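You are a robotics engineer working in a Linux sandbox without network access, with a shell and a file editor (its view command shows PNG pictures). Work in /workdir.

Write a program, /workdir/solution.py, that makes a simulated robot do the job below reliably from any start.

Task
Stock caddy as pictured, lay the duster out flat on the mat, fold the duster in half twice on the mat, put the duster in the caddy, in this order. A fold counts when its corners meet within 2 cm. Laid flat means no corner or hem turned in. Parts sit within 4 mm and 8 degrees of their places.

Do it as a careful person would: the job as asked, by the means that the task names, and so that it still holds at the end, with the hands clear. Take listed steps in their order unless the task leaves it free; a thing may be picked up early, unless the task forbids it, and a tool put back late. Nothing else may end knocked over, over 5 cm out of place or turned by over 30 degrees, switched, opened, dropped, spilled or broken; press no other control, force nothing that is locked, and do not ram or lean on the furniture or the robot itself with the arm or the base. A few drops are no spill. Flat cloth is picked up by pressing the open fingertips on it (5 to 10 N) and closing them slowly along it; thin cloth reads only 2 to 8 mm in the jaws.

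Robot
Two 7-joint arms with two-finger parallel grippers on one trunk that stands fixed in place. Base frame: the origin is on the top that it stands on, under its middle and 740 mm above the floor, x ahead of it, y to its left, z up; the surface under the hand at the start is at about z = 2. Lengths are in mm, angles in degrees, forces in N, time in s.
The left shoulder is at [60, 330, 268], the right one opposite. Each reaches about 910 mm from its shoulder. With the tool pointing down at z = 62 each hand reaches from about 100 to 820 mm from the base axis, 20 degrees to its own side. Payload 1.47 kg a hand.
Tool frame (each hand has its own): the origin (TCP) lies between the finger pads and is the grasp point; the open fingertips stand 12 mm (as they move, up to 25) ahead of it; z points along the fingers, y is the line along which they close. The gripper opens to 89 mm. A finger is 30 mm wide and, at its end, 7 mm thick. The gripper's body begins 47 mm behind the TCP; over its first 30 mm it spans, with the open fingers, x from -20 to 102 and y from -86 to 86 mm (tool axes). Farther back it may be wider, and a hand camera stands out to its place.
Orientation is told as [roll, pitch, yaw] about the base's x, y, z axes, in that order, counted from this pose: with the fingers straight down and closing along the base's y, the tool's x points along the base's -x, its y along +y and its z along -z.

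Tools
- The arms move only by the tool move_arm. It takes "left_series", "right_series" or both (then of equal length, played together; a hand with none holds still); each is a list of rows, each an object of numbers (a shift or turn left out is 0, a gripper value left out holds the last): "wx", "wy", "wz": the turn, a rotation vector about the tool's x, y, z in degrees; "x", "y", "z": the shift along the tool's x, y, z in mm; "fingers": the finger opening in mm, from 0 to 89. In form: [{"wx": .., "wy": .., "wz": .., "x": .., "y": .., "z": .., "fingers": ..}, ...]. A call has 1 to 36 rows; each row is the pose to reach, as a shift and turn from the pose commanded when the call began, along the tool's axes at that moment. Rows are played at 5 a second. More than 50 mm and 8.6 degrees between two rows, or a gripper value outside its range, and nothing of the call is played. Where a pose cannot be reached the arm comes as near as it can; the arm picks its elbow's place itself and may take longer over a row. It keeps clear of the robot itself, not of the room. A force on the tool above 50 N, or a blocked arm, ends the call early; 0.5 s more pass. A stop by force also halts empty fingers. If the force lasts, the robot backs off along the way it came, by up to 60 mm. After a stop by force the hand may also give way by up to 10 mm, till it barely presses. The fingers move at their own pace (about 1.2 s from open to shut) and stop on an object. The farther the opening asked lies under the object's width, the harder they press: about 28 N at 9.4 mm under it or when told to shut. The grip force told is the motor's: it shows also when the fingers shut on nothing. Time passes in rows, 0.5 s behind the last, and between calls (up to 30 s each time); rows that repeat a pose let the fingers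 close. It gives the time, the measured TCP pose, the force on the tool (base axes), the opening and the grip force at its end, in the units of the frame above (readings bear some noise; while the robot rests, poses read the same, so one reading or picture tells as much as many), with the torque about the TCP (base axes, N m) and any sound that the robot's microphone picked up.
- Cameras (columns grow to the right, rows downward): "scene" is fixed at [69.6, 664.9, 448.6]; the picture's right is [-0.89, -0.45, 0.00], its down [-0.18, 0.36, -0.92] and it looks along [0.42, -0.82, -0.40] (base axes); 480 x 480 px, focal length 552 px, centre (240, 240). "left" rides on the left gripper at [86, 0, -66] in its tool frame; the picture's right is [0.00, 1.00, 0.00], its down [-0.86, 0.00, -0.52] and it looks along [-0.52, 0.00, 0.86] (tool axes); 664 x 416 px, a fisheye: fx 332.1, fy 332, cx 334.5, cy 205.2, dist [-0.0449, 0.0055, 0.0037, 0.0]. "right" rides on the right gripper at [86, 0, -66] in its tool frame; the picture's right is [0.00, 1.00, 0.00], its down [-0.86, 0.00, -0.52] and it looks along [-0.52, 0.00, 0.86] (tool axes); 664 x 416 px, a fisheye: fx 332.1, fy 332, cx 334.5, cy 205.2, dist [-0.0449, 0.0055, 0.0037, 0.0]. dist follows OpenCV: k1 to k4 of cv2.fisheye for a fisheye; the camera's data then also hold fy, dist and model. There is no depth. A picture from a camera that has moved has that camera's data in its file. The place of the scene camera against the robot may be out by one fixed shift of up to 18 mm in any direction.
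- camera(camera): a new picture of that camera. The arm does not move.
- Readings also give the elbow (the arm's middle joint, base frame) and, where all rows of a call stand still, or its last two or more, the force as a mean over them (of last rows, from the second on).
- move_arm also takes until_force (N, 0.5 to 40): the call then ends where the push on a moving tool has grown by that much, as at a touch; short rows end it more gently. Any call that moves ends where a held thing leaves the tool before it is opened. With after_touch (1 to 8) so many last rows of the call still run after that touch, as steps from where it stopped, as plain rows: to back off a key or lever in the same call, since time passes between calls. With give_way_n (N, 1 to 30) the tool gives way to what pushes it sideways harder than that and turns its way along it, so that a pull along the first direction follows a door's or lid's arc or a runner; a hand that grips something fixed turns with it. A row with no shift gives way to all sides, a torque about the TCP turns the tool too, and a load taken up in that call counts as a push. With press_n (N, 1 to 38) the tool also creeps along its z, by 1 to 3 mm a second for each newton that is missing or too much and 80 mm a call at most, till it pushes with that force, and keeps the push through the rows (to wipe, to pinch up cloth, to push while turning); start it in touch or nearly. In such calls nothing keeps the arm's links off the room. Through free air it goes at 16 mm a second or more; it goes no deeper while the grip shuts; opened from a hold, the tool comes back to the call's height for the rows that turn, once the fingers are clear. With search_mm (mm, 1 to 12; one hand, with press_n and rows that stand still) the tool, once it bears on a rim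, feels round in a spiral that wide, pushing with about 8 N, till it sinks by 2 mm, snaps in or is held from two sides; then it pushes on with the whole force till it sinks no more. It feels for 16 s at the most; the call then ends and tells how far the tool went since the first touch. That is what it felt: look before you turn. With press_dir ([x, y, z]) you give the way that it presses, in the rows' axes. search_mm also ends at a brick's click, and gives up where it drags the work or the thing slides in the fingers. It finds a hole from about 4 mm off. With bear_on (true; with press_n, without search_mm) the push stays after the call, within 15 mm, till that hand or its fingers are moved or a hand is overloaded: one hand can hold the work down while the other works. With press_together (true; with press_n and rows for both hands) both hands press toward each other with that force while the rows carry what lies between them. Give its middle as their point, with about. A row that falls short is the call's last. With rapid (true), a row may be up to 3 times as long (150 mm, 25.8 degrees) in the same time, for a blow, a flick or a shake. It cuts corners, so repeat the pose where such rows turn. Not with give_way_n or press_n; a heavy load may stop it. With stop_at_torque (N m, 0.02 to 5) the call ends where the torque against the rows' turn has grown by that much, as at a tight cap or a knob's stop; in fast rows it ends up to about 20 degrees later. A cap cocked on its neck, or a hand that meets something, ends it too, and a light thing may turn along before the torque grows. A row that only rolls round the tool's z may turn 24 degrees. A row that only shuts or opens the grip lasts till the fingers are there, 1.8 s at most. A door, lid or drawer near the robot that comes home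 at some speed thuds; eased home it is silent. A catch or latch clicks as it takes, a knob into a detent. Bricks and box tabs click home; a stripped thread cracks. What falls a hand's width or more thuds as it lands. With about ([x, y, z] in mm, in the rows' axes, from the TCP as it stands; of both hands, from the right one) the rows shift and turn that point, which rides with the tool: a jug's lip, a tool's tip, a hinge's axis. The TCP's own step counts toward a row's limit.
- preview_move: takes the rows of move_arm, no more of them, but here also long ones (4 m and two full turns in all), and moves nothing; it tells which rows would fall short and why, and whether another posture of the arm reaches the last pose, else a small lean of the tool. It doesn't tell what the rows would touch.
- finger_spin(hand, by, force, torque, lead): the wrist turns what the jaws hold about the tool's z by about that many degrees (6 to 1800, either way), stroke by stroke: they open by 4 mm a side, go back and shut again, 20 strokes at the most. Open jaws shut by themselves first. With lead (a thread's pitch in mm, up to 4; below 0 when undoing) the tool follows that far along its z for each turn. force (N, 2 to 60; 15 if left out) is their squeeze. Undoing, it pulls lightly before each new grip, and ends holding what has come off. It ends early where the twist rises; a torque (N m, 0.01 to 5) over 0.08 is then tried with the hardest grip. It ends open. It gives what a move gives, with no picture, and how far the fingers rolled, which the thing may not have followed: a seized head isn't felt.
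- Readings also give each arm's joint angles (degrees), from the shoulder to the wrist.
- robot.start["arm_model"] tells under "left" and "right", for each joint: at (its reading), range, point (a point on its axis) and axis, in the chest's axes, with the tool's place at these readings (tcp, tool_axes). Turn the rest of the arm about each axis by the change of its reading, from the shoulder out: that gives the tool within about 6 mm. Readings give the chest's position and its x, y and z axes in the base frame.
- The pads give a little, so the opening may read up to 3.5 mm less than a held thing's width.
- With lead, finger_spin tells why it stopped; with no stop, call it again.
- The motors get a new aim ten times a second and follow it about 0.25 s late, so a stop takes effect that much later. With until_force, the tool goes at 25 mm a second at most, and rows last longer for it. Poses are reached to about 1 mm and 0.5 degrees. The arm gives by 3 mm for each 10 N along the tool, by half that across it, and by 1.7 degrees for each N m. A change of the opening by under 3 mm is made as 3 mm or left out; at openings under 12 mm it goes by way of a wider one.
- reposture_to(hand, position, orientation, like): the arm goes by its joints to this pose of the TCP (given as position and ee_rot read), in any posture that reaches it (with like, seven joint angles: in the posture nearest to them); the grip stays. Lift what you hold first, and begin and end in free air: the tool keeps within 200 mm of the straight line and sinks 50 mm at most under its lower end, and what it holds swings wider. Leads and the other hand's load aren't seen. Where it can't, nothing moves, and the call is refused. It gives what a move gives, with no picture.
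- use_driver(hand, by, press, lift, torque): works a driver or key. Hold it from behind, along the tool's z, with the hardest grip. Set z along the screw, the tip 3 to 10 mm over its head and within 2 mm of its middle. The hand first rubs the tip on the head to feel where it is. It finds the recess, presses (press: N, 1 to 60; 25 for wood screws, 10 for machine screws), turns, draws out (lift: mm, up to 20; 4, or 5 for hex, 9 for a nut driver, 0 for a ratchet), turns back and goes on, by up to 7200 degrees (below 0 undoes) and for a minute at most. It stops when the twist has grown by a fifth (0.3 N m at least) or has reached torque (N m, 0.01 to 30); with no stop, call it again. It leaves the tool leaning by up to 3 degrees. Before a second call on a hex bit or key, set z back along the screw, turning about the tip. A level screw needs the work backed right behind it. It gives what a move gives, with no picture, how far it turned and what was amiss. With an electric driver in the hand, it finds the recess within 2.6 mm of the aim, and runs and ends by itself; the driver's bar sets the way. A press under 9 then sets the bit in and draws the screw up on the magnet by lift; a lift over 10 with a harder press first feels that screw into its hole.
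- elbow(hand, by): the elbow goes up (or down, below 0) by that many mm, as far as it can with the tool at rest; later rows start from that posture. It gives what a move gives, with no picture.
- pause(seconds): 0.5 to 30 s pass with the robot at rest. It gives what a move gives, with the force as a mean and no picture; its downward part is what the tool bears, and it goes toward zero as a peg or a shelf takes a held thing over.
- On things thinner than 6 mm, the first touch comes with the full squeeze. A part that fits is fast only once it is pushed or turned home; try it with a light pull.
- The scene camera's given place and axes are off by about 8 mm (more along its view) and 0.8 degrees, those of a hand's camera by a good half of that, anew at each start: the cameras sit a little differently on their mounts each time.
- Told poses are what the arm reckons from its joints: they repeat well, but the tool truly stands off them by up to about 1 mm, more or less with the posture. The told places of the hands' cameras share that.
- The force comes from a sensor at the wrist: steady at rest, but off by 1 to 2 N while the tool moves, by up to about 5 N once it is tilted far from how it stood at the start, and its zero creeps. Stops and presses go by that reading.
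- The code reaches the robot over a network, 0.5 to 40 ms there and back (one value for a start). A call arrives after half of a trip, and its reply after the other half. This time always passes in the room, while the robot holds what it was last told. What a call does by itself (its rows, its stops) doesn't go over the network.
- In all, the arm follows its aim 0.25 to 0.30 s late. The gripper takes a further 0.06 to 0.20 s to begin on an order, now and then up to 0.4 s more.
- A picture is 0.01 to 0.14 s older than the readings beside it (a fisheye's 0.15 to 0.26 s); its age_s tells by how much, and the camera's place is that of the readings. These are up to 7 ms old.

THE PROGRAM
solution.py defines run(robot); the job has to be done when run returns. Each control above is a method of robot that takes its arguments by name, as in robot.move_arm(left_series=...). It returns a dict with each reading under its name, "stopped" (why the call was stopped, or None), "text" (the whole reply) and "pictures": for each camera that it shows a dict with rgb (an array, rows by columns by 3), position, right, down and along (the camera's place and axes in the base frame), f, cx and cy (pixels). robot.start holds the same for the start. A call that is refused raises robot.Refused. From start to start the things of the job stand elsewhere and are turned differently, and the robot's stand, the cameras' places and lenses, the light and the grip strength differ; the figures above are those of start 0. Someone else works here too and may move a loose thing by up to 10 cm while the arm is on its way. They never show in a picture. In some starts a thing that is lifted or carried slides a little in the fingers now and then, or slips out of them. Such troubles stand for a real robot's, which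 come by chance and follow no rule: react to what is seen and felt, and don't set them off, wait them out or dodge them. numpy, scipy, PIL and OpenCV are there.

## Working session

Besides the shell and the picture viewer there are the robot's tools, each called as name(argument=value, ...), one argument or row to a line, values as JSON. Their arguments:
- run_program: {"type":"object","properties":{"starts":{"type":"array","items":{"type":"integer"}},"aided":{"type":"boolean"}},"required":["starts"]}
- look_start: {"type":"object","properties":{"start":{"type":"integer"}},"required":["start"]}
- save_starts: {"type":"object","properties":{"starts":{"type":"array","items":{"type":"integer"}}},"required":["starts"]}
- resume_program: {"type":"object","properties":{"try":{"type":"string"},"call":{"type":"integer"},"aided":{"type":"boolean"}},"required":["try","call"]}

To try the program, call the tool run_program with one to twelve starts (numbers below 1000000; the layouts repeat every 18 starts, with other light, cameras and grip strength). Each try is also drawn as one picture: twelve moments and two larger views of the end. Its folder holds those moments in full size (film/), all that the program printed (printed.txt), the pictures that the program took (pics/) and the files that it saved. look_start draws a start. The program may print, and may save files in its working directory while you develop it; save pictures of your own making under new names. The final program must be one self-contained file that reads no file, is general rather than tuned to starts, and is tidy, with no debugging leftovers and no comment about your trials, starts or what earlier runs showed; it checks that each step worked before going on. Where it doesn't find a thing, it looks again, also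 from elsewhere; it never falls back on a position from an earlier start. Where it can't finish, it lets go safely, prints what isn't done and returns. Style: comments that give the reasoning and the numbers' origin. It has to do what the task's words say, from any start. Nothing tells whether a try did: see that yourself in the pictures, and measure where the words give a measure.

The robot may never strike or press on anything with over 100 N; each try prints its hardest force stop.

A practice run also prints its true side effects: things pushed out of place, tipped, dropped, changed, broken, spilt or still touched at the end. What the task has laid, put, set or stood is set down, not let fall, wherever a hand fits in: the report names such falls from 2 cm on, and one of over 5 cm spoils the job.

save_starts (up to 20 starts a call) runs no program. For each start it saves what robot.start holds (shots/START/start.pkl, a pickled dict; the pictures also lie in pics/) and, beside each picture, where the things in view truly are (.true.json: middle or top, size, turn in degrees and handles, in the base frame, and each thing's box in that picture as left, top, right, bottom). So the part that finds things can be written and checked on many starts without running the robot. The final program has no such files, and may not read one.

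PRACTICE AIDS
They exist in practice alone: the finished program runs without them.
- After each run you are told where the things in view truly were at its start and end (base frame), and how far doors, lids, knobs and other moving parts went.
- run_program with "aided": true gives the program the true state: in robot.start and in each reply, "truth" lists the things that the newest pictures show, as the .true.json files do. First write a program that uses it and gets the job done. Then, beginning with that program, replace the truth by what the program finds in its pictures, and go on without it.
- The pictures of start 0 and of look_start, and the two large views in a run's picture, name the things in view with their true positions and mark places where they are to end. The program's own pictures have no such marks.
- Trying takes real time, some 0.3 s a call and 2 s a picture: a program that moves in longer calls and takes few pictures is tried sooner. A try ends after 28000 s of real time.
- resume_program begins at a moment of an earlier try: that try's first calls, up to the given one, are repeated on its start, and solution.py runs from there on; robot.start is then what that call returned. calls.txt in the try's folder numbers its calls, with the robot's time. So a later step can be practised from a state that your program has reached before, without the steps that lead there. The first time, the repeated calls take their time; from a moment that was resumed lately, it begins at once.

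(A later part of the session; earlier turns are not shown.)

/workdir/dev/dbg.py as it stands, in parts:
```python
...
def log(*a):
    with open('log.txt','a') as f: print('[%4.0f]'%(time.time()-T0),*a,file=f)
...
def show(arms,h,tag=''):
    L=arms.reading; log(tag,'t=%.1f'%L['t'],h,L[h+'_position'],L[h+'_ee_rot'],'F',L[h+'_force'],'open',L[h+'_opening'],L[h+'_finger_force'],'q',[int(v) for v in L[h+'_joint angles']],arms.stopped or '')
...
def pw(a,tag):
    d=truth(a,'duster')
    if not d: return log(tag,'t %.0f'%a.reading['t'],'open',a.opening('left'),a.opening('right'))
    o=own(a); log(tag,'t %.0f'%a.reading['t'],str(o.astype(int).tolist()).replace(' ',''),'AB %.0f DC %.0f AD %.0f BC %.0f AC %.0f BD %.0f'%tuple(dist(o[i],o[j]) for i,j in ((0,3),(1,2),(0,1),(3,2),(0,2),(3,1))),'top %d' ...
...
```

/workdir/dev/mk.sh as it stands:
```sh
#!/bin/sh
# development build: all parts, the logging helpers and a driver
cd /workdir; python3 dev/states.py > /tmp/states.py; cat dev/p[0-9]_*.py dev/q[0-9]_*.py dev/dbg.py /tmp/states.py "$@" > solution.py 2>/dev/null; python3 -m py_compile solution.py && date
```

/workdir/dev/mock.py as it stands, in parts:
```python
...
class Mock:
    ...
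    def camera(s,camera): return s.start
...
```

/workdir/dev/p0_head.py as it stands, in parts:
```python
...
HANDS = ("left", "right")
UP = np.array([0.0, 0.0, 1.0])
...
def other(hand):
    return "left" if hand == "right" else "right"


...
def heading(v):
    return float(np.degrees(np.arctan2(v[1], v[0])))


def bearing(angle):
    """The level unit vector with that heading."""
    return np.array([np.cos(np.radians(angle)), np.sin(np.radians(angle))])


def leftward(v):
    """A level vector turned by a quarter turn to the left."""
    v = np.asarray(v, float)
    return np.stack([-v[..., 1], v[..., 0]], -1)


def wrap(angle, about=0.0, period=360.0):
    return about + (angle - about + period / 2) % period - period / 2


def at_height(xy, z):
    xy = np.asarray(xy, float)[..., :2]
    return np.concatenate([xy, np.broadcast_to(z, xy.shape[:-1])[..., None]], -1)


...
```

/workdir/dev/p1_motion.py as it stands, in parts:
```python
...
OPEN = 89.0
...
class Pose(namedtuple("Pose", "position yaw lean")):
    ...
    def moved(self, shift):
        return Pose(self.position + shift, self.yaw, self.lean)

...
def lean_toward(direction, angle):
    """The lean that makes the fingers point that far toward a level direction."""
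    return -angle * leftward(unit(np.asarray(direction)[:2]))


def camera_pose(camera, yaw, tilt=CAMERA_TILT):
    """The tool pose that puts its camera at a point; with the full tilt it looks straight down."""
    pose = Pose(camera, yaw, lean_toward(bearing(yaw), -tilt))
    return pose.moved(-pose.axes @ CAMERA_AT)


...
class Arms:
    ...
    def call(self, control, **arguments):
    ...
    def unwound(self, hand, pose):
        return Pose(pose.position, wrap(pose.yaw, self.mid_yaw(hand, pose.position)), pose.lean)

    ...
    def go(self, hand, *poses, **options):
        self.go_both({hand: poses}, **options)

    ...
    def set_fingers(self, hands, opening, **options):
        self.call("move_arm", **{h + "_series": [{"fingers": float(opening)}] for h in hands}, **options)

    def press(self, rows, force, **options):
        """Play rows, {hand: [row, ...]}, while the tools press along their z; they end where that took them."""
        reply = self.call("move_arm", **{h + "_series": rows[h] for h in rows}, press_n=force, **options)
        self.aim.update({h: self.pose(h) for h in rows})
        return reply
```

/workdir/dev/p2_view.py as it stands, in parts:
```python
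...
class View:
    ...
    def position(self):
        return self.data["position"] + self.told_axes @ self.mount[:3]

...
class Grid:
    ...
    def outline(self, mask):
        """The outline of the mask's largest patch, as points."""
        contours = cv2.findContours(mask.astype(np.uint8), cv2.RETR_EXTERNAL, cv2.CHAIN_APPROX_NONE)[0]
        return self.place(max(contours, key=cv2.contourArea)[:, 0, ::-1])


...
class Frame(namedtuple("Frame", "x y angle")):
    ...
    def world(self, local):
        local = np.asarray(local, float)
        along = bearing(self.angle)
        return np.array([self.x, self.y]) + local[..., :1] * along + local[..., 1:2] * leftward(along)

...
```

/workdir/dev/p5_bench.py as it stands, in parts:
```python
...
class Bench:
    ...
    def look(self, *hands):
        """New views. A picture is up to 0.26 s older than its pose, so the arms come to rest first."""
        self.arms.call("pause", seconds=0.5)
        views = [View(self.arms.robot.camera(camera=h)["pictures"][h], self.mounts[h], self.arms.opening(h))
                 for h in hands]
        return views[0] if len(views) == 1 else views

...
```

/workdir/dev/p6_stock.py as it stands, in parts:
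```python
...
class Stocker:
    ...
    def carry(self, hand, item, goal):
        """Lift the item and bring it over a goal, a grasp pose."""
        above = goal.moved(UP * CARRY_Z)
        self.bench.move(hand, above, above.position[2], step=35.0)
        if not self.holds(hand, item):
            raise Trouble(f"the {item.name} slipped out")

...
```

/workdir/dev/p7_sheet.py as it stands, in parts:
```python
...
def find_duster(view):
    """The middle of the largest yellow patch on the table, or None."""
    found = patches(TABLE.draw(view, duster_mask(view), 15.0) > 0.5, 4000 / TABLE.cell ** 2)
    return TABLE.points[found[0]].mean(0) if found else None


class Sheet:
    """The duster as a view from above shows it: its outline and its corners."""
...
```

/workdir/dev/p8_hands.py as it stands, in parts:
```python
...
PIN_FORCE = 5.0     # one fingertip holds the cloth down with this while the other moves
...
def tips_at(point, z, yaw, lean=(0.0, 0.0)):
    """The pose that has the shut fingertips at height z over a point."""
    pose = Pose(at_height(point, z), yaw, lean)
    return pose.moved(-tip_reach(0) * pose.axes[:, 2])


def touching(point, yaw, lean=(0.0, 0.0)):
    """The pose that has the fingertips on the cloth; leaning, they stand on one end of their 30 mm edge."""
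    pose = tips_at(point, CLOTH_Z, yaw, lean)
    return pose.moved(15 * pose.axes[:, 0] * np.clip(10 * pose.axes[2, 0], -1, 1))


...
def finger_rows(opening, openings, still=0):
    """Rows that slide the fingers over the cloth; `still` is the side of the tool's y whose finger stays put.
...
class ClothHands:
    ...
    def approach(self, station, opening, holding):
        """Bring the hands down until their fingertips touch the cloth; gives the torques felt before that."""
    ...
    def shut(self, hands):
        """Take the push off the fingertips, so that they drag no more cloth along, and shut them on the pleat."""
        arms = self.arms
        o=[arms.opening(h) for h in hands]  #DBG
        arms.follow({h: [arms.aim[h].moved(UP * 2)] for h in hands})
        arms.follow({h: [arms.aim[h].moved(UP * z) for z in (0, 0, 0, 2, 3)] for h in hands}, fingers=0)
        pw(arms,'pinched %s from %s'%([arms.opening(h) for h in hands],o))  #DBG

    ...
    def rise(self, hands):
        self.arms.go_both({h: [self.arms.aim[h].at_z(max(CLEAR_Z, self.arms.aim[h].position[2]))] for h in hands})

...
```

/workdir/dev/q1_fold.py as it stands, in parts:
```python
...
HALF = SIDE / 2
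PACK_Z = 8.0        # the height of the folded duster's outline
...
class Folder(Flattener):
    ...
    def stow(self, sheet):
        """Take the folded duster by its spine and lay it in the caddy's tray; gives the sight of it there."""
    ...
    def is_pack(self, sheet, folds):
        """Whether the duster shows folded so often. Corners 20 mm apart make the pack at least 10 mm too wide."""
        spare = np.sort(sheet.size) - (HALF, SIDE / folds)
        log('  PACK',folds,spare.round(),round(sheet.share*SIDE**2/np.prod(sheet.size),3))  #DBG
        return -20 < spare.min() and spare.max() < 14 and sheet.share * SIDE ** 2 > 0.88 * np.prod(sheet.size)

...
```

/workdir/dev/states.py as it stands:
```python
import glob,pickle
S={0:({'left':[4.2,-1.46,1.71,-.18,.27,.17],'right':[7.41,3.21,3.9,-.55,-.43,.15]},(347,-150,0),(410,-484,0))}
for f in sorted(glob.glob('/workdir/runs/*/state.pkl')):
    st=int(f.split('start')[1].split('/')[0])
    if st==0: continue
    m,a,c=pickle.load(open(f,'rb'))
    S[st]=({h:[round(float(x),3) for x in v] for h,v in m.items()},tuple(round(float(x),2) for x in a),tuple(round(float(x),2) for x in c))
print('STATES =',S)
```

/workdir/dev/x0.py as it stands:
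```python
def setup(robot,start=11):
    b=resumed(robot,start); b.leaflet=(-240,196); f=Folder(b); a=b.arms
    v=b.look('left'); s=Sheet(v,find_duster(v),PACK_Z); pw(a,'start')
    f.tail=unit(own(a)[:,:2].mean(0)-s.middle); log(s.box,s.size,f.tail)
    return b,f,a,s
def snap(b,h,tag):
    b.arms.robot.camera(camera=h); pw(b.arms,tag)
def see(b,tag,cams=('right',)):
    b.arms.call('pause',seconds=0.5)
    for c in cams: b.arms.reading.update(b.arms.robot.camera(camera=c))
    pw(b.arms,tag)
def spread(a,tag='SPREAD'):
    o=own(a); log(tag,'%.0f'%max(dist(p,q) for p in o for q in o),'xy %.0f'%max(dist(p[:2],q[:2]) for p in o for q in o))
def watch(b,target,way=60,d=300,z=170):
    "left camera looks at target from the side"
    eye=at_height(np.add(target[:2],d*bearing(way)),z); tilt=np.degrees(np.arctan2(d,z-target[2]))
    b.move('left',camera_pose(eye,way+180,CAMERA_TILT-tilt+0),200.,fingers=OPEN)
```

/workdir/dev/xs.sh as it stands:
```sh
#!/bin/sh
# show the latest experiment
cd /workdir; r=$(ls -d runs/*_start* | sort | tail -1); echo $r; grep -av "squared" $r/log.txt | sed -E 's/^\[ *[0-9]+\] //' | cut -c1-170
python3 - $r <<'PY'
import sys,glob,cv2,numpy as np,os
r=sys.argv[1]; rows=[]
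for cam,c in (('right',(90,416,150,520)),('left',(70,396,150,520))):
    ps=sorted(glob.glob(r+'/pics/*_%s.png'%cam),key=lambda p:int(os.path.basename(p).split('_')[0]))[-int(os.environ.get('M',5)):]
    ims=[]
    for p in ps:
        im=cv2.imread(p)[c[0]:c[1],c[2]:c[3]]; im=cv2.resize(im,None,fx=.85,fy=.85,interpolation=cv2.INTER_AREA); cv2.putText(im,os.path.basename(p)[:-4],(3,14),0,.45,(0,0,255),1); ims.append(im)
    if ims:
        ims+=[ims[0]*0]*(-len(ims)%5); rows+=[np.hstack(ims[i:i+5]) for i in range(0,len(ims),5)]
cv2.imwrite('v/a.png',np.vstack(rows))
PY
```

View /workdir/v/a.png

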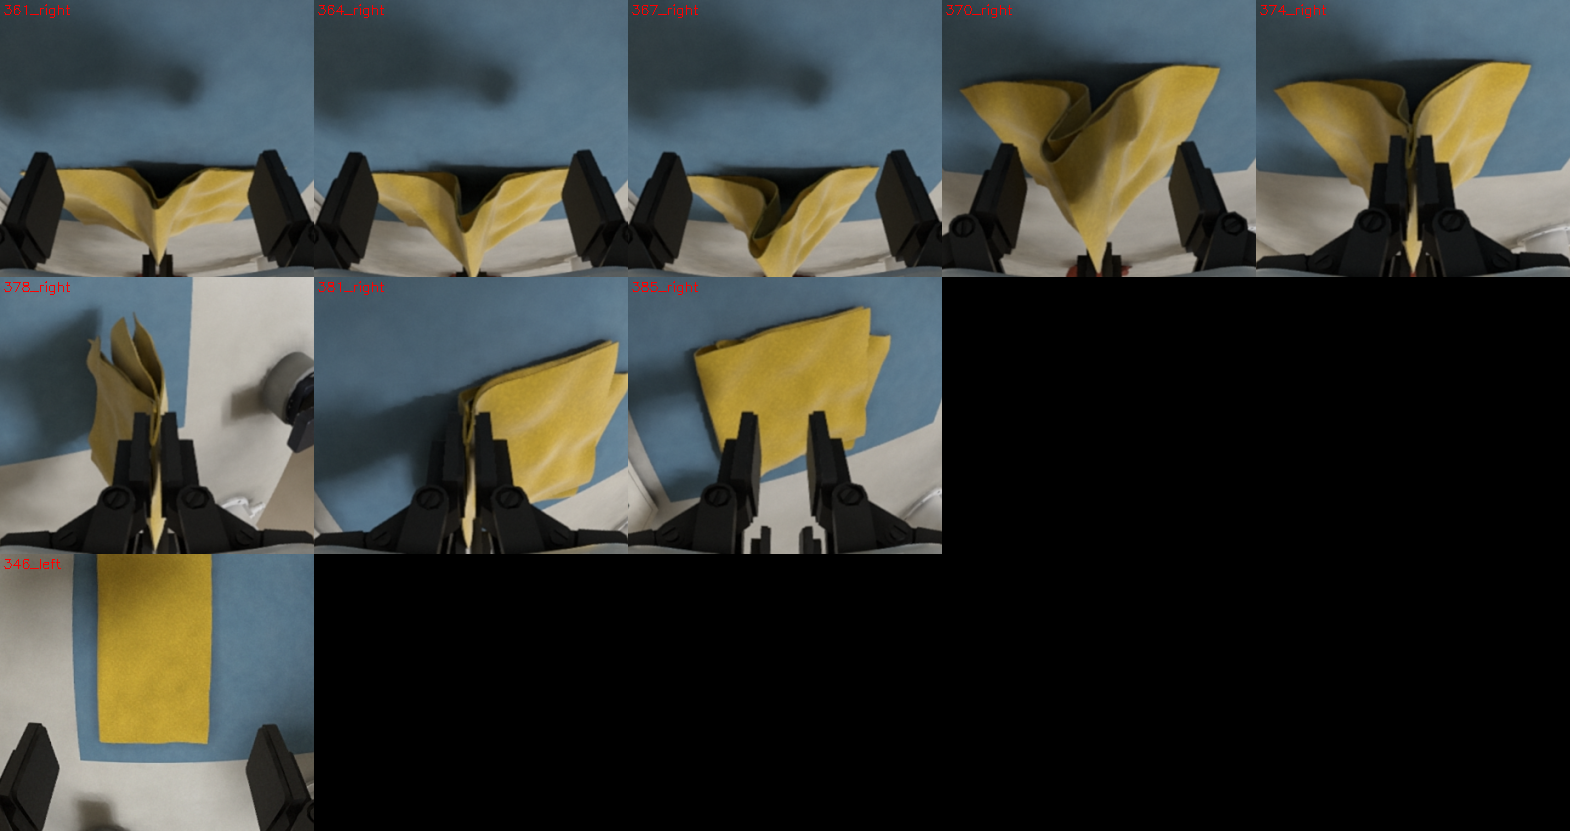

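```bash
cd /workdir; cat >> dev/x0.py <<'EOF'
def e2(f,hand,edge,spine,side,span=38.,gap=9.):
    "edge: point of the outline; spine: outward"
    a=f.arms; g=a.unwound(hand,touching(edge+(gap-span/2)*spine,heading(spine)-90*side,lean_toward(-spine,2.)))
    f.approach({hand:g},span,{other(hand)})
    a.press({hand:finger_rows(span,[*[span]*4,*np.arange(span-3,13,-3),13,13],-side)},PIN_FORCE); f.shut([hand]); show(a,hand,'e2'); return g
EOF
cat > dev/x4.py <<'EOF'
def drive(robot):
    b,f,a,s=setup(robot)
    t=bearing(wrap(s.box.angle,heading(f.tail),90.)); fw=bearing(s.box.angle)
    watch(b,(340,-90,40),95,200,330)
    O=s.box.world((0,0))-s.size[1]/2*t; R=HALF-20
    g=e2(f,'right',O+R*fw,-t,1); P=a.aim['right'].position[:2]-O; log('P',P); see(b,'held',('left',))
    r=np.linalg.norm(P); be=np.degrees(np.arcsin(P@t/r))
    def at(phi,h,lean,trail):
        rad=np.cos(np.radians(phi))*fw+np.sin(np.radians(phi))*t; yaw=g.yaw-np.interp(phi,(be,180-be),(0,180))
        return {'right':tips_at(O+np.sqrt(r*r-h*h)*rad,h,yaw,lean_toward(rad,lean)+lean_toward(leftward(rad),trail))}
    for k,leg in enumerate(([(be+2,35,5,0),(35,60,12,10),(55,60,15,15)],[(72,52,15,15),(90,45,15,15)],[(105,40,12,15),(120,38,12,15),(135,35,10,15)],[(150,28,8,15),(160,18,4,15),(180-be,9,0,10)])):
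        f.carry([at(*q) for q in leg],step=12.); see(b,'leg%d'%k,('left',))
    a.set_fingers(['right'],20.); f.rise(['right']); see(b,'end',HANDS); spread(a)
EOF
sh dev/mk.sh dev/x0.py dev/x4.py
```

```text
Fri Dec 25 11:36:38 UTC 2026
```

resume_program(
  try="062_start11",
  call=297,
  aided=true,
)

```text
start 11: the program ran to its end; ended at 613 s after 20 calls; force stops 0; side effects: duster is still touched; picture: runs/066_start11/film.png
truly, at the start (base frame, mm): screen spray middle [361.0, 156.0, 58.0], turned 170.0 degrees; swab tube middle [501.0, 218.0, 45.0], turned -132.0 degrees; air blower middle [475.0, 103.0, 54.0], turned -172.0 degrees; keyboard brush middle [462.0, 329.0, 48.0], turned 70.0 degrees; putty pot middle [610.0, 136.0, 30.0], turned -42.0 degrees; duster middle [212.0, 166.0, 19.0], its own corners [[318.0, 201.0, 17.0], [274.0, 137.0, 19.0], [102.0, 106.0, 1.0], [194.0, 235.0, 1.0]], 24% lying open; mat top [347.0, -150.0, 2.0], turned -90.0 degrees; caddy top [288.0, -475.0, 4.0], turned -90.0 degrees; leaflet middle [637.0, -175.0, 133.0], turned -89.0 degrees; red t-shirt middle [348.0, 587.0, 30.0], its own corners (two of the hem, then the upper outer ends) [[313.0, 598.0, 2.0], [323.0, 656.0, 2.0], [304.0, 619.0, 23.0], [383.0, 587.0, 2.0]], the middle of its top edge [381.0, 651.0, 2.0], 21% lying open
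truly, at the end (base frame, mm): screen spray middle [415.0, -386.0, 62.0], turned 140.0 degrees; swab tube middle [415.0, -428.0, 49.0], turned -161.0 degrees; air blower middle [414.0, -478.0, 58.0], turned 158.0 degrees; keyboard brush middle [415.0, -526.0, 52.0], turned 41.0 degrees; putty pot middle [414.0, -568.0, 34.0], turned -95.0 degrees; duster middle [316.0, -90.0, 10.0], its own corners [[202.0, -137.0, 7.0], [211.0, -137.0, 6.0], [403.0, -187.0, 2.0], [395.0, -179.0, 2.0]], 36% lying open; mat top [347.0, -150.0, 2.0], turned -90.0 degrees; caddy top [288.0, -475.0, 4.0], turned -90.0 degrees; leaflet middle [637.0, -175.0, 133.0], turned -89.0 degrees; caddy middle [317.0, -475.0, 15.0], turned -90.0 degrees
```

```bash
cd /workdir; M=6 sh dev/xs.sh
```

```text
runs/066_start11
clock 11:36:55
start t 577 [[202,-138,7],[211,-137,7],[485,-134,6],[476,-137,4]] AB 274 DC 274 AD 9 BC 10 AC 283 BD 265 top 18 0.5 open 88.9 21.6
Frame(x=343.39410400390625, y=-72.09092712402344, angle=-0.0696258544921875) [274.97 134.07] [ 0. -1.]
pinched [2.5] from [13.3] t 604 [[202,-136,7],[211,-137,6],[481,-142,5],[472,-144,4]] AB 270 DC 270 AD 9 BC 9 AC 279 BD 261 top 19 0.49 open 88.9 2.5
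e2 t=604.0 right [460.1, -26.4, 31.0] [-2.1, -0.1, -0.1] F [0.8, 0.8, 0.2] open 2.5 27.9 q [25, 25, 12, 119, -11, 37, -134] 
P [117.09 -20.  ]
held t 605 [[202,-136,7],[211,-137,6],[481,-142,5],[472,-144,4]] AB 270 DC 270 AD 9 BC 9 AC 279 BD 261 top 19 0.49 open 88.9 2.5
leg0 t 609 [[202,-137,7],[211,-137,6],[483,-136,6],[473,-134,5]] AB 271 DC 272 AD 9 BC 10 AC 281 BD 262 top 76 0.4 open 88.9 2.5
leg1 t 612 [[202,-137,7],[211,-137,6],[439,-172,10],[429,-166,8]] AB 229 DC 231 AD 9 BC 12 AC 240 BD 220 top 60 0.37 open 88.9 2.5
CRASH Traceback (most recent call last):
  File "solution.py", line 2325, in run
    try: drive(robot)
         ~~~~~^^^^^^^
  File "solution.py", line 2373, in drive
    f.carry([at(*q) for q in leg],step=12.); see(b,'leg%d'%k,('left',))
    ~~~~~~~^^^^^^^^^^^^^^^^^^^^^^^^^^^^^^^^
  File "solution.py", line 1631, in carry
    self.arms.go_both({h: [station[h] for station in stations] for h in stations[0]}, step=step)
    ~~~~~~~~~~~~~~~~~^^^^^^^^^^^^^^^^^^^^^^^^^^^^^^^^^^^^^^^^^^^^^^^^^^^^^^^^^^^^^^^^^^^^^^^^^^^
  File "solution.py", line 274, in go_both
    raise Trouble(f"{' and '.join(paths)} hand did not arrive: {self.stopped or 'out of reach'}")
<run_path>.Trouble: right hand did not arrive: out of reach
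```

View /workdir/v/a.png

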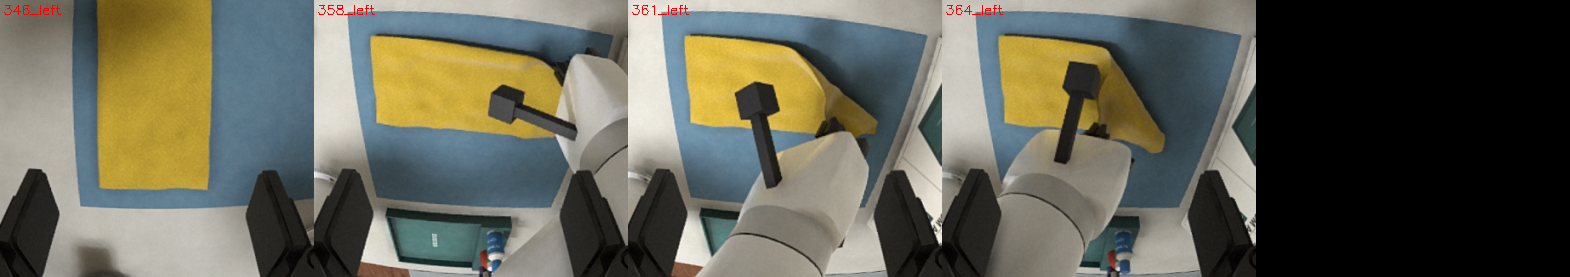

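```bash
cd /workdir; sed -i 's/watch(b,(340,-90,40),95,200,330)/watch(b,(340,-90,40),80,380,300)/; s/    a.set_fingers(\[.right.\],20.); f.rise(\[.right.\]); see(b,.end.,HANDS); spread(a)/    a.set_fingers(["right"],20.); f.rise(["right"]); spread(a); a.go("right",a.unwound("right",camera_pose((280,-75,250),-180,23)),fingers=OPEN); see(b,"end",HANDS)/; s/see(b,.leg%d.%k,(.left.,))/see(b,"leg%d"%k,HANDS); show(a,"right")/' dev/x4.py; sh dev/mk.sh dev/x0.py dev/x4.py; sed -i 's/(.left.,(70,396,150,520))/("left",(70,396,150,520))/' dev/xs.sh
```

```text
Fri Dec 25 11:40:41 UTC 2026
```

resume_program(
  try="062_start11",
  call=297,
  aided=true,
)

```text
start 11: the program ran to its end; ended at 623 s after 35 calls; force stops 0; side effects: none; picture: runs/067_start11/film.png
truly, at the start (base frame, mm): screen spray middle [361.0, 156.0, 58.0], turned 170.0 degrees; swab tube middle [501.0, 218.0, 45.0], turned -132.0 degrees; air blower middle [475.0, 103.0, 54.0], turned -172.0 degrees; keyboard brush middle [462.0, 329.0, 48.0], turned 70.0 degrees; putty pot middle [610.0, 136.0, 30.0], turned -42.0 degrees; duster middle [212.0, 166.0, 19.0], its own corners [[318.0, 201.0, 17.0], [274.0, 137.0, 19.0], [102.0, 106.0, 1.0], [194.0, 235.0, 1.0]], 24% lying open; mat top [347.0, -150.0, 2.0], turned -90.0 degrees; caddy top [288.0, -475.0, 4.0], turned -90.0 degrees; leaflet middle [637.0, -175.0, 133.0], turned -89.0 degrees; red t-shirt middle [348.0, 587.0, 30.0], its own corners (two of the hem, then the upper outer ends) [[313.0, 598.0, 2.0], [323.0, 656.0, 2.0], [304.0, 619.0, 23.0], [383.0, 587.0, 2.0]], the middle of its top edge [381.0, 651.0, 2.0], 21% lying open
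truly, at the end (base frame, mm): screen spray middle [415.0, -386.0, 62.0], turned 140.0 degrees; swab tube middle [415.0, -428.0, 49.0], turned -161.0 degrees; air blower middle [414.0, -478.0, 58.0], turned 158.0 degrees; keyboard brush middle [415.0, -526.0, 52.0], turned 41.0 degrees; putty pot middle [414.0, -568.0, 34.0], turned -95.0 degrees; duster middle [266.0, -69.0, 7.0], its own corners [[181.0, -115.0, 3.0], [191.0, -120.0, 4.0], [214.0, -149.0, 4.0], [214.0, -140.0, 7.0]], 29% lying open; mat top [347.0, -150.0, 2.0], turned -90.0 degrees; caddy top [288.0, -475.0, 4.0], turned -90.0 degrees; leaflet middle [637.0, -175.0, 133.0], turned -89.0 degrees; caddy middle [317.0, -475.0, 15.0], turned -90.0 degrees
```

```bash
cd /workdir; M=5 sh dev/xs.sh
```

```text
runs/067_start11
clock 11:40:58
start t 577 [[202,-138,7],[211,-137,7],[485,-134,6],[476,-137,4]] AB 274 DC 274 AD 9 BC 10 AC 283 BD 265 top 18 0.5 open 88.9 21.6
Frame(x=343.39410400390625, y=-72.09092712402344, angle=-0.0696258544921875) [274.97 134.07] [ 0. -1.]
pinched [2.5] from [14.0] t 604 [[202,-136,7],[210,-137,7],[481,-143,5],[472,-144,4]] AB 270 DC 271 AD 8 BC 9 AC 279 BD 262 top 19 0.49 open 88.9 2.5
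e2 t=603.9 right [460.1, -25.9, 30.6] [-1.9, 0.1, -0.2] F [0.9, 0.9, 0.0] open 2.5 27.2 q [25, 25, 12, 119, -10, 37, -134] 
P [116.99 -19.9 ]
held t 605 [[202,-136,7],[210,-137,7],[481,-143,5],[472,-144,4]] AB 270 DC 271 AD 8 BC 9 AC 279 BD 262 top 19 0.49 open 88.9 2.5
leg0 t 609 [[202,-136,7],[210,-137,6],[483,-136,6],[473,-133,5]] AB 271 DC 273 AD 8 BC 10 AC 281 BD 263 top 75 0.4 open 88.9 2.5
 t=608.8 right [392.4, -88.6, 81.5] [14.1, -15.8, -52.7] F [1.1, 0.6, -0.1] open 2.5 27.2 q [34, -1, 3, 149, -43, 23, -51] 
leg1 t 612 [[202,-136,7],[210,-137,6],[438,-173,9],[429,-166,8]] AB 229 DC 231 AD 8 BC 11 AC 239 BD 221 top 60 0.37 open 88.9 2.5
 t=611.7 right [336.4, -109.3, 67.3] [15.4, -14.8, -92.2] F [1.0, 0.7, -0.1] open 2.5 27.5 q [38, -2, 9, 150, -35, 38, -13] 
leg2 t 615 [[202,-136,7],[210,-137,6],[313,-195,2],[307,-185,5]] AB 116 DC 118 AD 8 BC 12 AC 126 BD 108 top 47 0.33 open 88.9 2.5
 t=615.2 right [261.5, -78.6, 57.5] [16.2, -8.5, -141.4] F [0.9, 0.8, 0.0] open 2.5 28.4 q [42, 0, 15, 147, -17, 47, 31] 
leg3 t 618 [[181,-116,3],[191,-120,3],[214,-149,4],[214,-140,6]] AB 41 DC 37 AD 11 BC 9 AC 47 BD 31 top 22 0.29 open 88.9 2.9
 t=618.3 right [226.2, -20.7, 34.3] [9.8, 1.6, 180.0] F [1.7, -0.5, 3.7] open 2.9 28.1 q [46, 6, 17, 146, -12, 37, 74] 
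SPREAD 47 xy 47
end t 623 [[181,-115,3],[191,-120,4],[214,-149,4],[214,-140,7]] AB 42 DC 37 AD 11 BC 9 AC 47 BD 31 top 19 0.29 open 88.9 88.6
```

View /workdir/v/a.png

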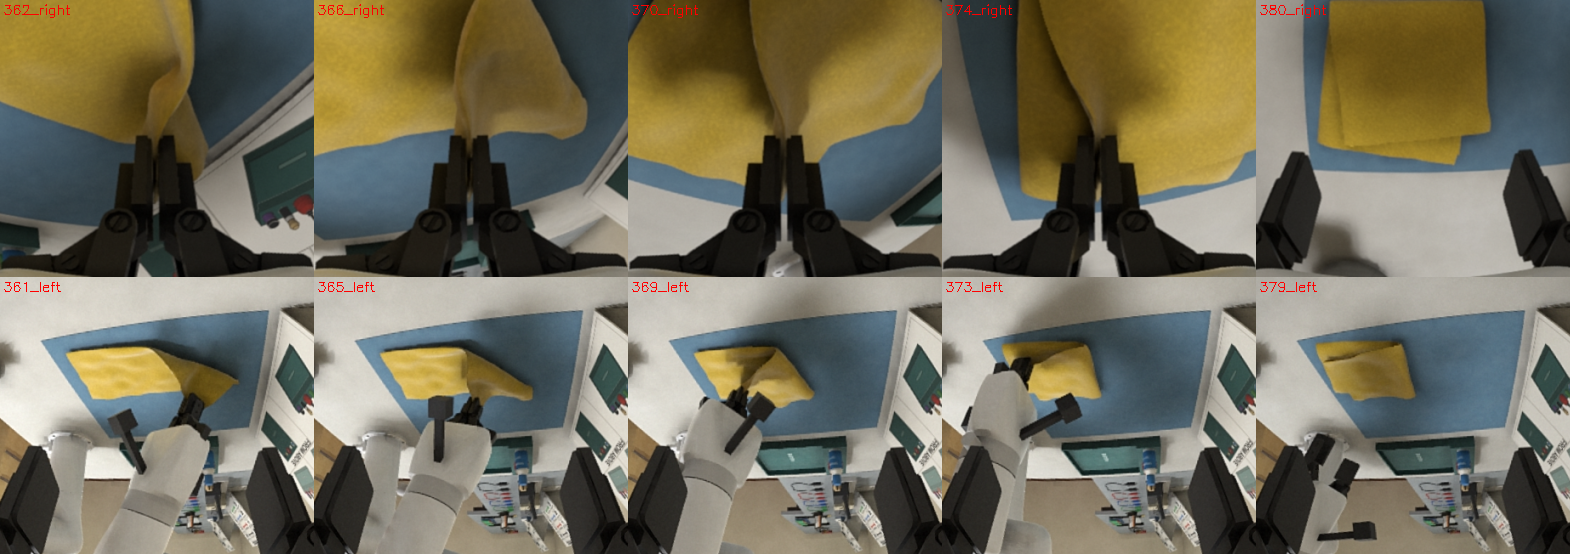

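```bash
cd /workdir; sed -i '/sheet = rehearse(self, sheet)/d' dev/q1_fold.py; cat > dev/x5.py <<'EOF'
def drive(robot):
    b,f,a,s=setup(robot); b.relocate_caddy=lambda:None
    t=bearing(wrap(s.box.angle,heading(f.tail),90.)); fw=bearing(s.box.angle)
    watch(b,(300,-90,20),80,380,300)
    O=s.box.world((0,0))-s.size[1]/2*t; R=HALF-20
    g=e2(f,'right',O+R*fw,-t,1); P=a.aim['right'].position[:2]-O; log('P',P)
    r=np.linalg.norm(P); be=np.degrees(np.arcsin(P@t/r))
    def at(phi,h,lean,trail):
        rad=np.cos(np.radians(phi))*fw+np.sin(np.radians(phi))*t; yaw=g.yaw-np.interp(phi,(be,160),(0,180))
        return {'right':tips_at(O+np.sqrt(r*r-h*h)*rad,h,yaw,lean_toward(rad,lean)+lean_toward(leftward(rad),trail))}
    f.carry([at(*q) for q in [(be+2,35,5,0),(35,60,10,10),(55,60,10,15),(72,55,10,15),(90,50,10,15),(110,48,10,15),(130,48,10,15),(145,48,10,15)]],step=14.); see(b,'145',HANDS)
    end=O-121*fw+14*t
    def fin(short,h,trail): return {'right':tips_at(end+short*t+(121-np.sqrt(121**2-h*h))*fw,h,g.yaw-180,lean_toward(t,trail))}
    for q in ((26,45,20),(14,28,20),(4,14,20)):
        f.carry([fin(*q)],step=6.); see(b,'fin %s'%(q,),HANDS if q[0]==4 else ()); show(a,'right')
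    a.set_fingers(["right"],20.); f.rise(["right"]); pw(a,'released'); spread(a)
    s=f.look(O-65*fw+65*t,330.,PACK_Z); f.is_pack(s,2)
    s=f.stow(s); f.is_pack(s,2); spread(a)
EOF
sh dev/mk.sh dev/x0.py dev/x5.py
```

```text
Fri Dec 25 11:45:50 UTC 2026
```

resume_program(
  try="062_start11",
  call=297,
  aided=true,
)

```text
start 11: the program ran to its end; ended at 687 s after 53 calls; force stops 0; side effects: none; picture: runs/068_start11/film.png
truly, at the start (base frame, mm): screen spray middle [361.0, 156.0, 58.0], turned 170.0 degrees; swab tube middle [501.0, 218.0, 45.0], turned -132.0 degrees; air blower middle [475.0, 103.0, 54.0], turned -172.0 degrees; keyboard brush middle [462.0, 329.0, 48.0], turned 70.0 degrees; putty pot middle [610.0, 136.0, 30.0], turned -42.0 degrees; duster middle [212.0, 166.0, 19.0], its own corners [[318.0, 201.0, 17.0], [274.0, 137.0, 19.0], [102.0, 106.0, 1.0], [194.0, 235.0, 1.0]], 24% lying open; mat top [347.0, -150.0, 2.0], turned -90.0 degrees; caddy top [288.0, -475.0, 4.0], turned -90.0 degrees; leaflet middle [637.0, -175.0, 133.0], turned -89.0 degrees; red t-shirt middle [348.0, 587.0, 30.0], its own corners (two of the hem, then the upper outer ends) [[313.0, 598.0, 2.0], [323.0, 656.0, 2.0], [304.0, 619.0, 23.0], [383.0, 587.0, 2.0]], the middle of its top edge [381.0, 651.0, 2.0], 21% lying open
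truly, at the end (base frame, mm): screen spray middle [415.0, -386.0, 62.0], turned 140.0 degrees; swab tube middle [415.0, -428.0, 49.0], turned -161.0 degrees; air blower middle [414.0, -478.0, 58.0], turned 158.0 degrees; keyboard brush middle [415.0, -526.0, 52.0], turned 41.0 degrees; putty pot middle [414.0, -568.0, 34.0], turned -95.0 degrees; duster middle [280.0, -475.0, 11.0], its own corners [[359.0, -427.0, 5.0], [328.0, -414.0, 19.0], [348.0, -410.0, 14.0], [337.0, -416.0, 15.0]], 27% lying open; mat top [347.0, -150.0, 2.0], turned -90.0 degrees; caddy top [288.0, -475.0, 4.0], turned -90.0 degrees; caddy middle [317.0, -475.0, 15.0], turned -90.0 degrees; black plug middle [339.0, -779.0, 6.0], turned -90.0 degrees; black video lead middle [264.0, -825.0, 3.0]
```

```bash
cd /workdir; M=5 sh dev/xs.sh
```

```text
runs/068_start11
clock 11:46:06
start t 577 [[202,-138,7],[211,-137,7],[485,-134,6],[476,-137,4]] AB 274 DC 274 AD 9 BC 10 AC 283 BD 265 top 18 0.5 open 88.9 21.6
Frame(x=343.39410400390625, y=-72.09092712402344, angle=-0.0696258544921875) [274.97 134.07] [ 0. -1.]
pinched [2.5] from [13.0] t 604 [[203,-136,8],[211,-136,7],[483,-141,6],[474,-143,4]] AB 271 DC 272 AD 8 BC 9 AC 280 BD 263 top 19 0.49 open 88.9 2.5
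e2 t=603.7 right [459.7, -25.8, 30.6] [-2.1, 0.0, 0.0] F [1.0, 0.6, -0.1] open 2.5 27.9 q [25, 25, 12, 119, -11, 37, -134] 
P [116.74 -19.75]
145 t 612 [[202,-135,6],[211,-136,6],[274,-181,2],[269,-170,3]] AB 76 DC 78 AD 9 BC 12 AC 86 BD 67 top 59 0.31 open 88.9 2.5
fin (26, 45, 20) t 614 [[198,-130,4],[211,-136,4],[223,-159,3],[225,-150,6]] AB 34 DC 26 AD 14 BC 10 AC 38 BD 20 top 56 0.28 open 88.9 2.5
 t=614.5 right [231.3, -37.0, 68.0] [20.0, -0.1, 180.0] F [0.8, 0.7, 0.0] open 2.5 27.7 q [41, 5, 22, 138, -12, 55, 73] 
fin (14, 28, 20) t 617 [[198,-130,2],[210,-136,2],[214,-152,6],[216,-143,8]] AB 23 DC 17 AD 13 BC 9 AC 27 BD 11 top 39 0.28 open 88.9 2.5
 t=617.0 right [225.7, -25.1, 50.8] [20.0, -0.1, 180.0] F [0.9, 0.4, 0.0] open 2.5 27.6 q [42, 9, 23, 137, -14, 53, 76] 
fin (4, 14, 20) t 619 [[196,-128,2],[209,-135,2],[207,-146,7],[209,-137,9]] AB 17 DC 12 AD 15 BC 9 AC 22 BD 7 top 26 0.27 open 88.9 2.5
 t=619.2 right [223.4, -14.8, 37.8] [20.1, 0.0, 180.0] F [1.2, 0.4, 1.1] open 2.5 27.5 q [43, 13, 22, 135, -16, 52, 79] 
released t 621 [[196,-128,2],[209,-135,2],[208,-146,8],[209,-137,9]] AB 17 DC 13 AD 15 BC 9 AC 22 BD 7 top 23 0.27 open 88.9 19.4
SPREAD 22 xy 22
LOOK 0.26 t 629 [[196,-128,2],[209,-135,2],[208,-146,8],[209,-137,9]] AB 17 DC 13 AD 15 BC 9 AC 22 BD 7 top 23 0.27 open 88.9 19.4
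    False [134. 126. 144. 129.] [ 8.  8. 11. 11.] 8.6 SSS. [271. -73.   0.] [140. 145.] [0.4, 1.1, 1.7, 1.9]
  PACK 2 [3. 8.] 0.944
STOW (1, -90, 15, -8, 6) [{'r': ([271, -14, 27], 0, array([-2.,  0.]))}, {'r': ([287, -475, 290], -179, array([0., 0.]))}, {'r': ([279, -522, 38], -179, array([0., 0.]))}
  spine tips from 5.4 to 4.9 T [-0.09  0.17 -0.01] t=652.5 right [272.0, -26.8, 29.5] [-1.6, -0.2, 0.1] F [0.8, 2.5, 4.4] open 14.8 0.0 q [53, 5, 1, 148, -2, 26, -122] 
pinched [3.6] from [14.8] t 660 [[195,-127,2],[208,-133,2],[209,-143,8],[209,-136,9]] AB 18 DC 12 AD 14 BC 7 AC 22 BD 8 top 34 0.24 open 88.9 3.6
lifted t 665 [[195,-69,163],[218,-84,144],[207,-85,154],[211,-85,155]] AB 24 DC 15 AD 33 BC 4 AC 22 BD 13 top 291 0.09 open 88.9 3.6
hung t 675 [[353,-402,68],[331,-387,49],[344,-385,59],[339,-384,60]] AB 24 DC 17 AD 33 BC 5 AC 21 BD 14 top 197 0.1 open 88.9 3.6
down t 679 [[359,-427,5],[329,-413,19],[344,-408,13],[337,-417,15]] AB 26 DC 17 AD 36 BC 12 AC 25 BD 10 top 40 0.24 open 88.9 3.6
released t 681 [[359,-427,5],[328,-415,19],[346,-411,13],[336,-417,15]] AB 27 DC 19 AD 36 BC 12 AC 22 BD 9 top 32 0.26 open 88.9 38.5
LOOK 0.26 t 687 [[359,-427,5],[328,-414,19],[348,-410,14],[337,-416,15]] AB 27 DC 21 AD 36 BC 13 AC 22 BD 10 top 29 0.27 open 88.9 88.9
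    False [132. 136. 137. 131.] [10. 15.  5. 12.] 8.0 SSSS [ 281. -476.   -1.] [147. 142.] [0.3, 1.1, 1.2, 1.4]
  PACK 2 [ 5. 10.] 0.941
SPREAD 36 xy 34
```

View /workdir/v/a.png

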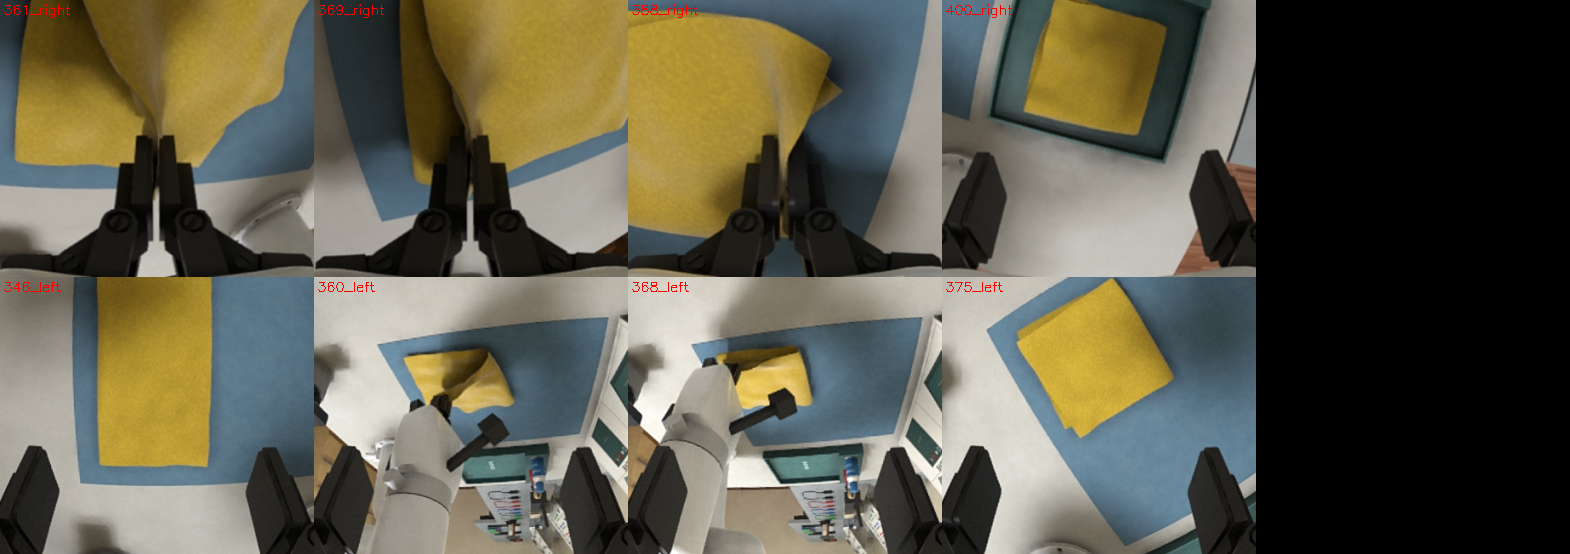

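```bash
cd /workdir; cat >> dev/x0.py <<'EOF'
def e2(f,hand,edge,spine,side,span=38.,gap=9.,lean=2.):
    a=f.arms; g=a.unwound(hand,touching(edge+(gap-span/2)*spine,heading(spine)-90*side,lean_toward(-spine,lean))); g=g.moved(UP*span/2*np.sin(np.radians(lean)))
    f.approach({hand:g},span,{other(hand)})
    a.press({hand:finger_rows(span,[*[span]*3,*np.arange(span-3,13,-3),13,13],-side)},PIN_FORCE); show(a,hand,'gathered'); a.robot.camera(camera=hand); f.shut([hand]); return g
def swing(b,f,a,s,X=124,Y=5):
    t=bearing(wrap(s.box.angle,heading(f.tail),90.)); fw=bearing(s.box.angle)
    O=s.box.world((0,0))-s.size[1]/2*t; R=HALF-20
    g=e2(f,'right',O+R*fw,-t,1); P=a.aim['right'].position[:2]-O; log('P',P)
    r=np.linalg.norm(P); be=np.degrees(np.arcsin(P@t/r))
    def at(phi,h,lean,trail):
        rad=np.cos(np.radians(phi))*fw+np.sin(np.radians(phi))*t; yaw=g.yaw-np.interp(phi,(be,160),(0,180))
        return {'right':tips_at(O+np.sqrt(r*r-h*h)*rad,h,yaw,lean_toward(rad,lean)+lean_toward(leftward(rad),trail))}
    f.carry([at(*q) for q in [(be+2,35,5,0),(35,60,10,10),(55,60,10,15),(72,55,10,15),(90,50,10,15),(110,48,10,15),(130,48,10,15),(145,48,10,15)]],step=14.)
    end=O-X*fw+Y*t
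    def fin(short,h,trail): return {'right':tips_at(end+short*t+(X-np.sqrt(X**2-h*h))*fw,h,g.yaw-180,lean_toward(t,trail))}
    f.carry([fin(*q) for q in ((26,45,20),(14,28,20),(4,14,20))],step=6.); pw(a,'down')
    a.set_fingers(["right"],20.); f.rise(["right"]); pw(a,'released'); spread(a)
    return O,fw,t
def hop(f,edge,spine,side,**k):
    a=f.arms; g=e2(f,'right',edge,spine,side,**k); see(f.bench,'held'); p=a.aim['right'].position[:2]
    T=lambda go,z,lean:{'right':tips_at(p-go*spine,z,g.yaw,lean_toward(-spine,lean))}
    f.carry([T(60,110,0),T(140,150,15)],step=18.); a.call('pause',seconds=1.); see(f.bench,'hung',HANDS)
    f.carry([T(122,108,15),T(35,26,15),T(0,12,15)],step=15.); pw(a,'down')
    a.set_fingers(['right'],22.); f.rise(['right']); pw(a,'released'); spread(a)
EOF
cat > dev/x6.py <<'EOF'
def drive(robot):
    b,f,a,s=setup(robot)
    watch(b,(300,-90,20),80,380,300)
    O,fw,t=swing(b,f,a,s)
    a.go('right',a.unwound('right',camera_pose(at_height(O-65*fw+65*t,250),-90,23)),fingers=OPEN); v=b.look('right'); s=Sheet(v,find_duster(v),PACK_Z); f.is_pack(s,2)
    near_middle=s.outline[np.abs((s.outline-s.middle)@t)<15]; e=s.middle+((near_middle-s.middle)@fw).max()*fw
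    hop(f,e,fw,1,span=40.,lean=5.)
EOF
sh dev/mk.sh dev/x0.py dev/x6.py
```

```text
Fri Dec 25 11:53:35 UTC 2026
```

resume_program(
  try="062_start11",
  call=297,
  aided=true,
)

```text
start 11: the program ran to its end; ended at 647 s after 38 calls; force stops 0; side effects: none; picture: runs/069_start11/film.png
truly, at the start (base frame, mm): screen spray middle [361.0, 156.0, 58.0], turned 170.0 degrees; swab tube middle [501.0, 218.0, 45.0], turned -132.0 degrees; air blower middle [475.0, 103.0, 54.0], turned -172.0 degrees; keyboard brush middle [462.0, 329.0, 48.0], turned 70.0 degrees; putty pot middle [610.0, 136.0, 30.0], turned -42.0 degrees; duster middle [212.0, 166.0, 19.0], its own corners [[318.0, 201.0, 17.0], [274.0, 137.0, 19.0], [102.0, 106.0, 1.0], [194.0, 235.0, 1.0]], 24% lying open; mat top [347.0, -150.0, 2.0], turned -90.0 degrees; caddy top [288.0, -475.0, 4.0], turned -90.0 degrees; leaflet middle [637.0, -175.0, 133.0], turned -89.0 degrees; red t-shirt middle [348.0, 587.0, 30.0], its own corners (two of the hem, then the upper outer ends) [[313.0, 598.0, 2.0], [323.0, 656.0, 2.0], [304.0, 619.0, 23.0], [383.0, 587.0, 2.0]], the middle of its top edge [381.0, 651.0, 2.0], 21% lying open
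truly, at the end (base frame, mm): screen spray middle [415.0, -386.0, 62.0], turned 140.0 degrees; swab tube middle [415.0, -428.0, 49.0], turned -161.0 degrees; air blower middle [414.0, -478.0, 58.0], turned 158.0 degrees; keyboard brush middle [415.0, -526.0, 52.0], turned 41.0 degrees; putty pot middle [414.0, -568.0, 34.0], turned -95.0 degrees; duster middle [254.0, -59.0, 16.0], its own corners [[197.0, -110.0, 4.0], [261.0, -83.0, 2.0], [212.0, -144.0, 2.0], [194.0, -102.0, 16.0]], 26% lying open; mat top [347.0, -150.0, 2.0], turned -90.0 degrees; caddy top [288.0, -475.0, 4.0], turned -90.0 degrees; leaflet middle [637.0, -175.0, 133.0], turned -89.0 degrees; caddy middle [317.0, -475.0, 15.0], turned -90.0 degrees
```

```bash
cd /workdir; M=5 sh dev/xs.sh
```

```text
runs/069_start11
clock 11:53:50
start t 577 [[202,-138,7],[211,-137,7],[485,-134,6],[476,-137,4]] AB 274 DC 274 AD 9 BC 10 AC 283 BD 265 top 18 0.5 open 88.9 21.6
Frame(x=343.39410400390625, y=-72.09092712402344, angle=-0.0696258544921875) [274.97 134.07] [ 0. -1.]
gathered t=595.7 right [460.6, -24.5, 28.5] [-1.7, -0.4, 0.1] F [1.1, 2.4, 5.1] open 13.3 3.0 q [26, 25, 11, 119, -11, 36, -134] 
pinched [2.5] from [13.3] t 604 [[202,-136,7],[211,-137,7],[482,-142,5],[472,-143,4]] AB 270 DC 271 AD 9 BC 10 AC 280 BD 261 top 19 0.49 open 88.9 2.5
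P [116.85 -19.98]
down t 614 [[195,-128,3],[209,-135,2],[198,-136,8],[200,-126,10]] AB 9 DC 13 AD 16 BC 10 AC 10 BD 15 top 26 0.25 open 88.9 2.5
released t 616 [[196,-128,3],[209,-135,3],[199,-136,9],[200,-127,10]] AB 8 DC 12 AD 15 BC 9 AC 10 BD 14 top 20 0.26 open 88.9 19.4
SPREAD 15 xy 15
  PACK 2 [2. 3.] 0.983
gathered t=631.6 right [316.3, -67.1, 28.8] [-5.0, 0.3, -90.3] F [1.2, 0.5, 4.5] open 12.2 2.6 q [56, 6, -11, 147, 10, 29, -53] 
pinched [10.4] from [12.2] t 634 [[195,-130,2],[209,-136,2],[201,-137,8],[200,-129,10]] AB 9 DC 10 AD 15 BC 8 AC 11 BD 14 top 25 0.24 open 88.9 10.4
held t 636 [[195,-130,2],[209,-136,2],[201,-137,8],[200,-129,10]] AB 9 DC 10 AD 15 BC 8 AC 11 BD 14 top 25 0.24 open 88.9 10.4
hung t 641 [[203,-116,2],[213,-114,21],[146,-129,46],[197,-112,3]] AB 7 DC 73 AD 22 BC 69 AC 73 BD 24 top 168 0.12 open 88.9 10.1
down t 645 [[197,-110,4],[261,-83,2],[212,-143,2],[194,-102,16]] AB 15 DC 77 AD 69 BC 47 AC 36 BD 71 top 68 0.25 open 88.9 10.1
released t 647 [[197,-110,4],[261,-83,2],[212,-144,2],[194,-102,16]] AB 15 DC 78 AD 69 BC 48 AC 37 BD 71 top 68 0.26 open 88.9 22.0
SPREAD 78 xy 78
```

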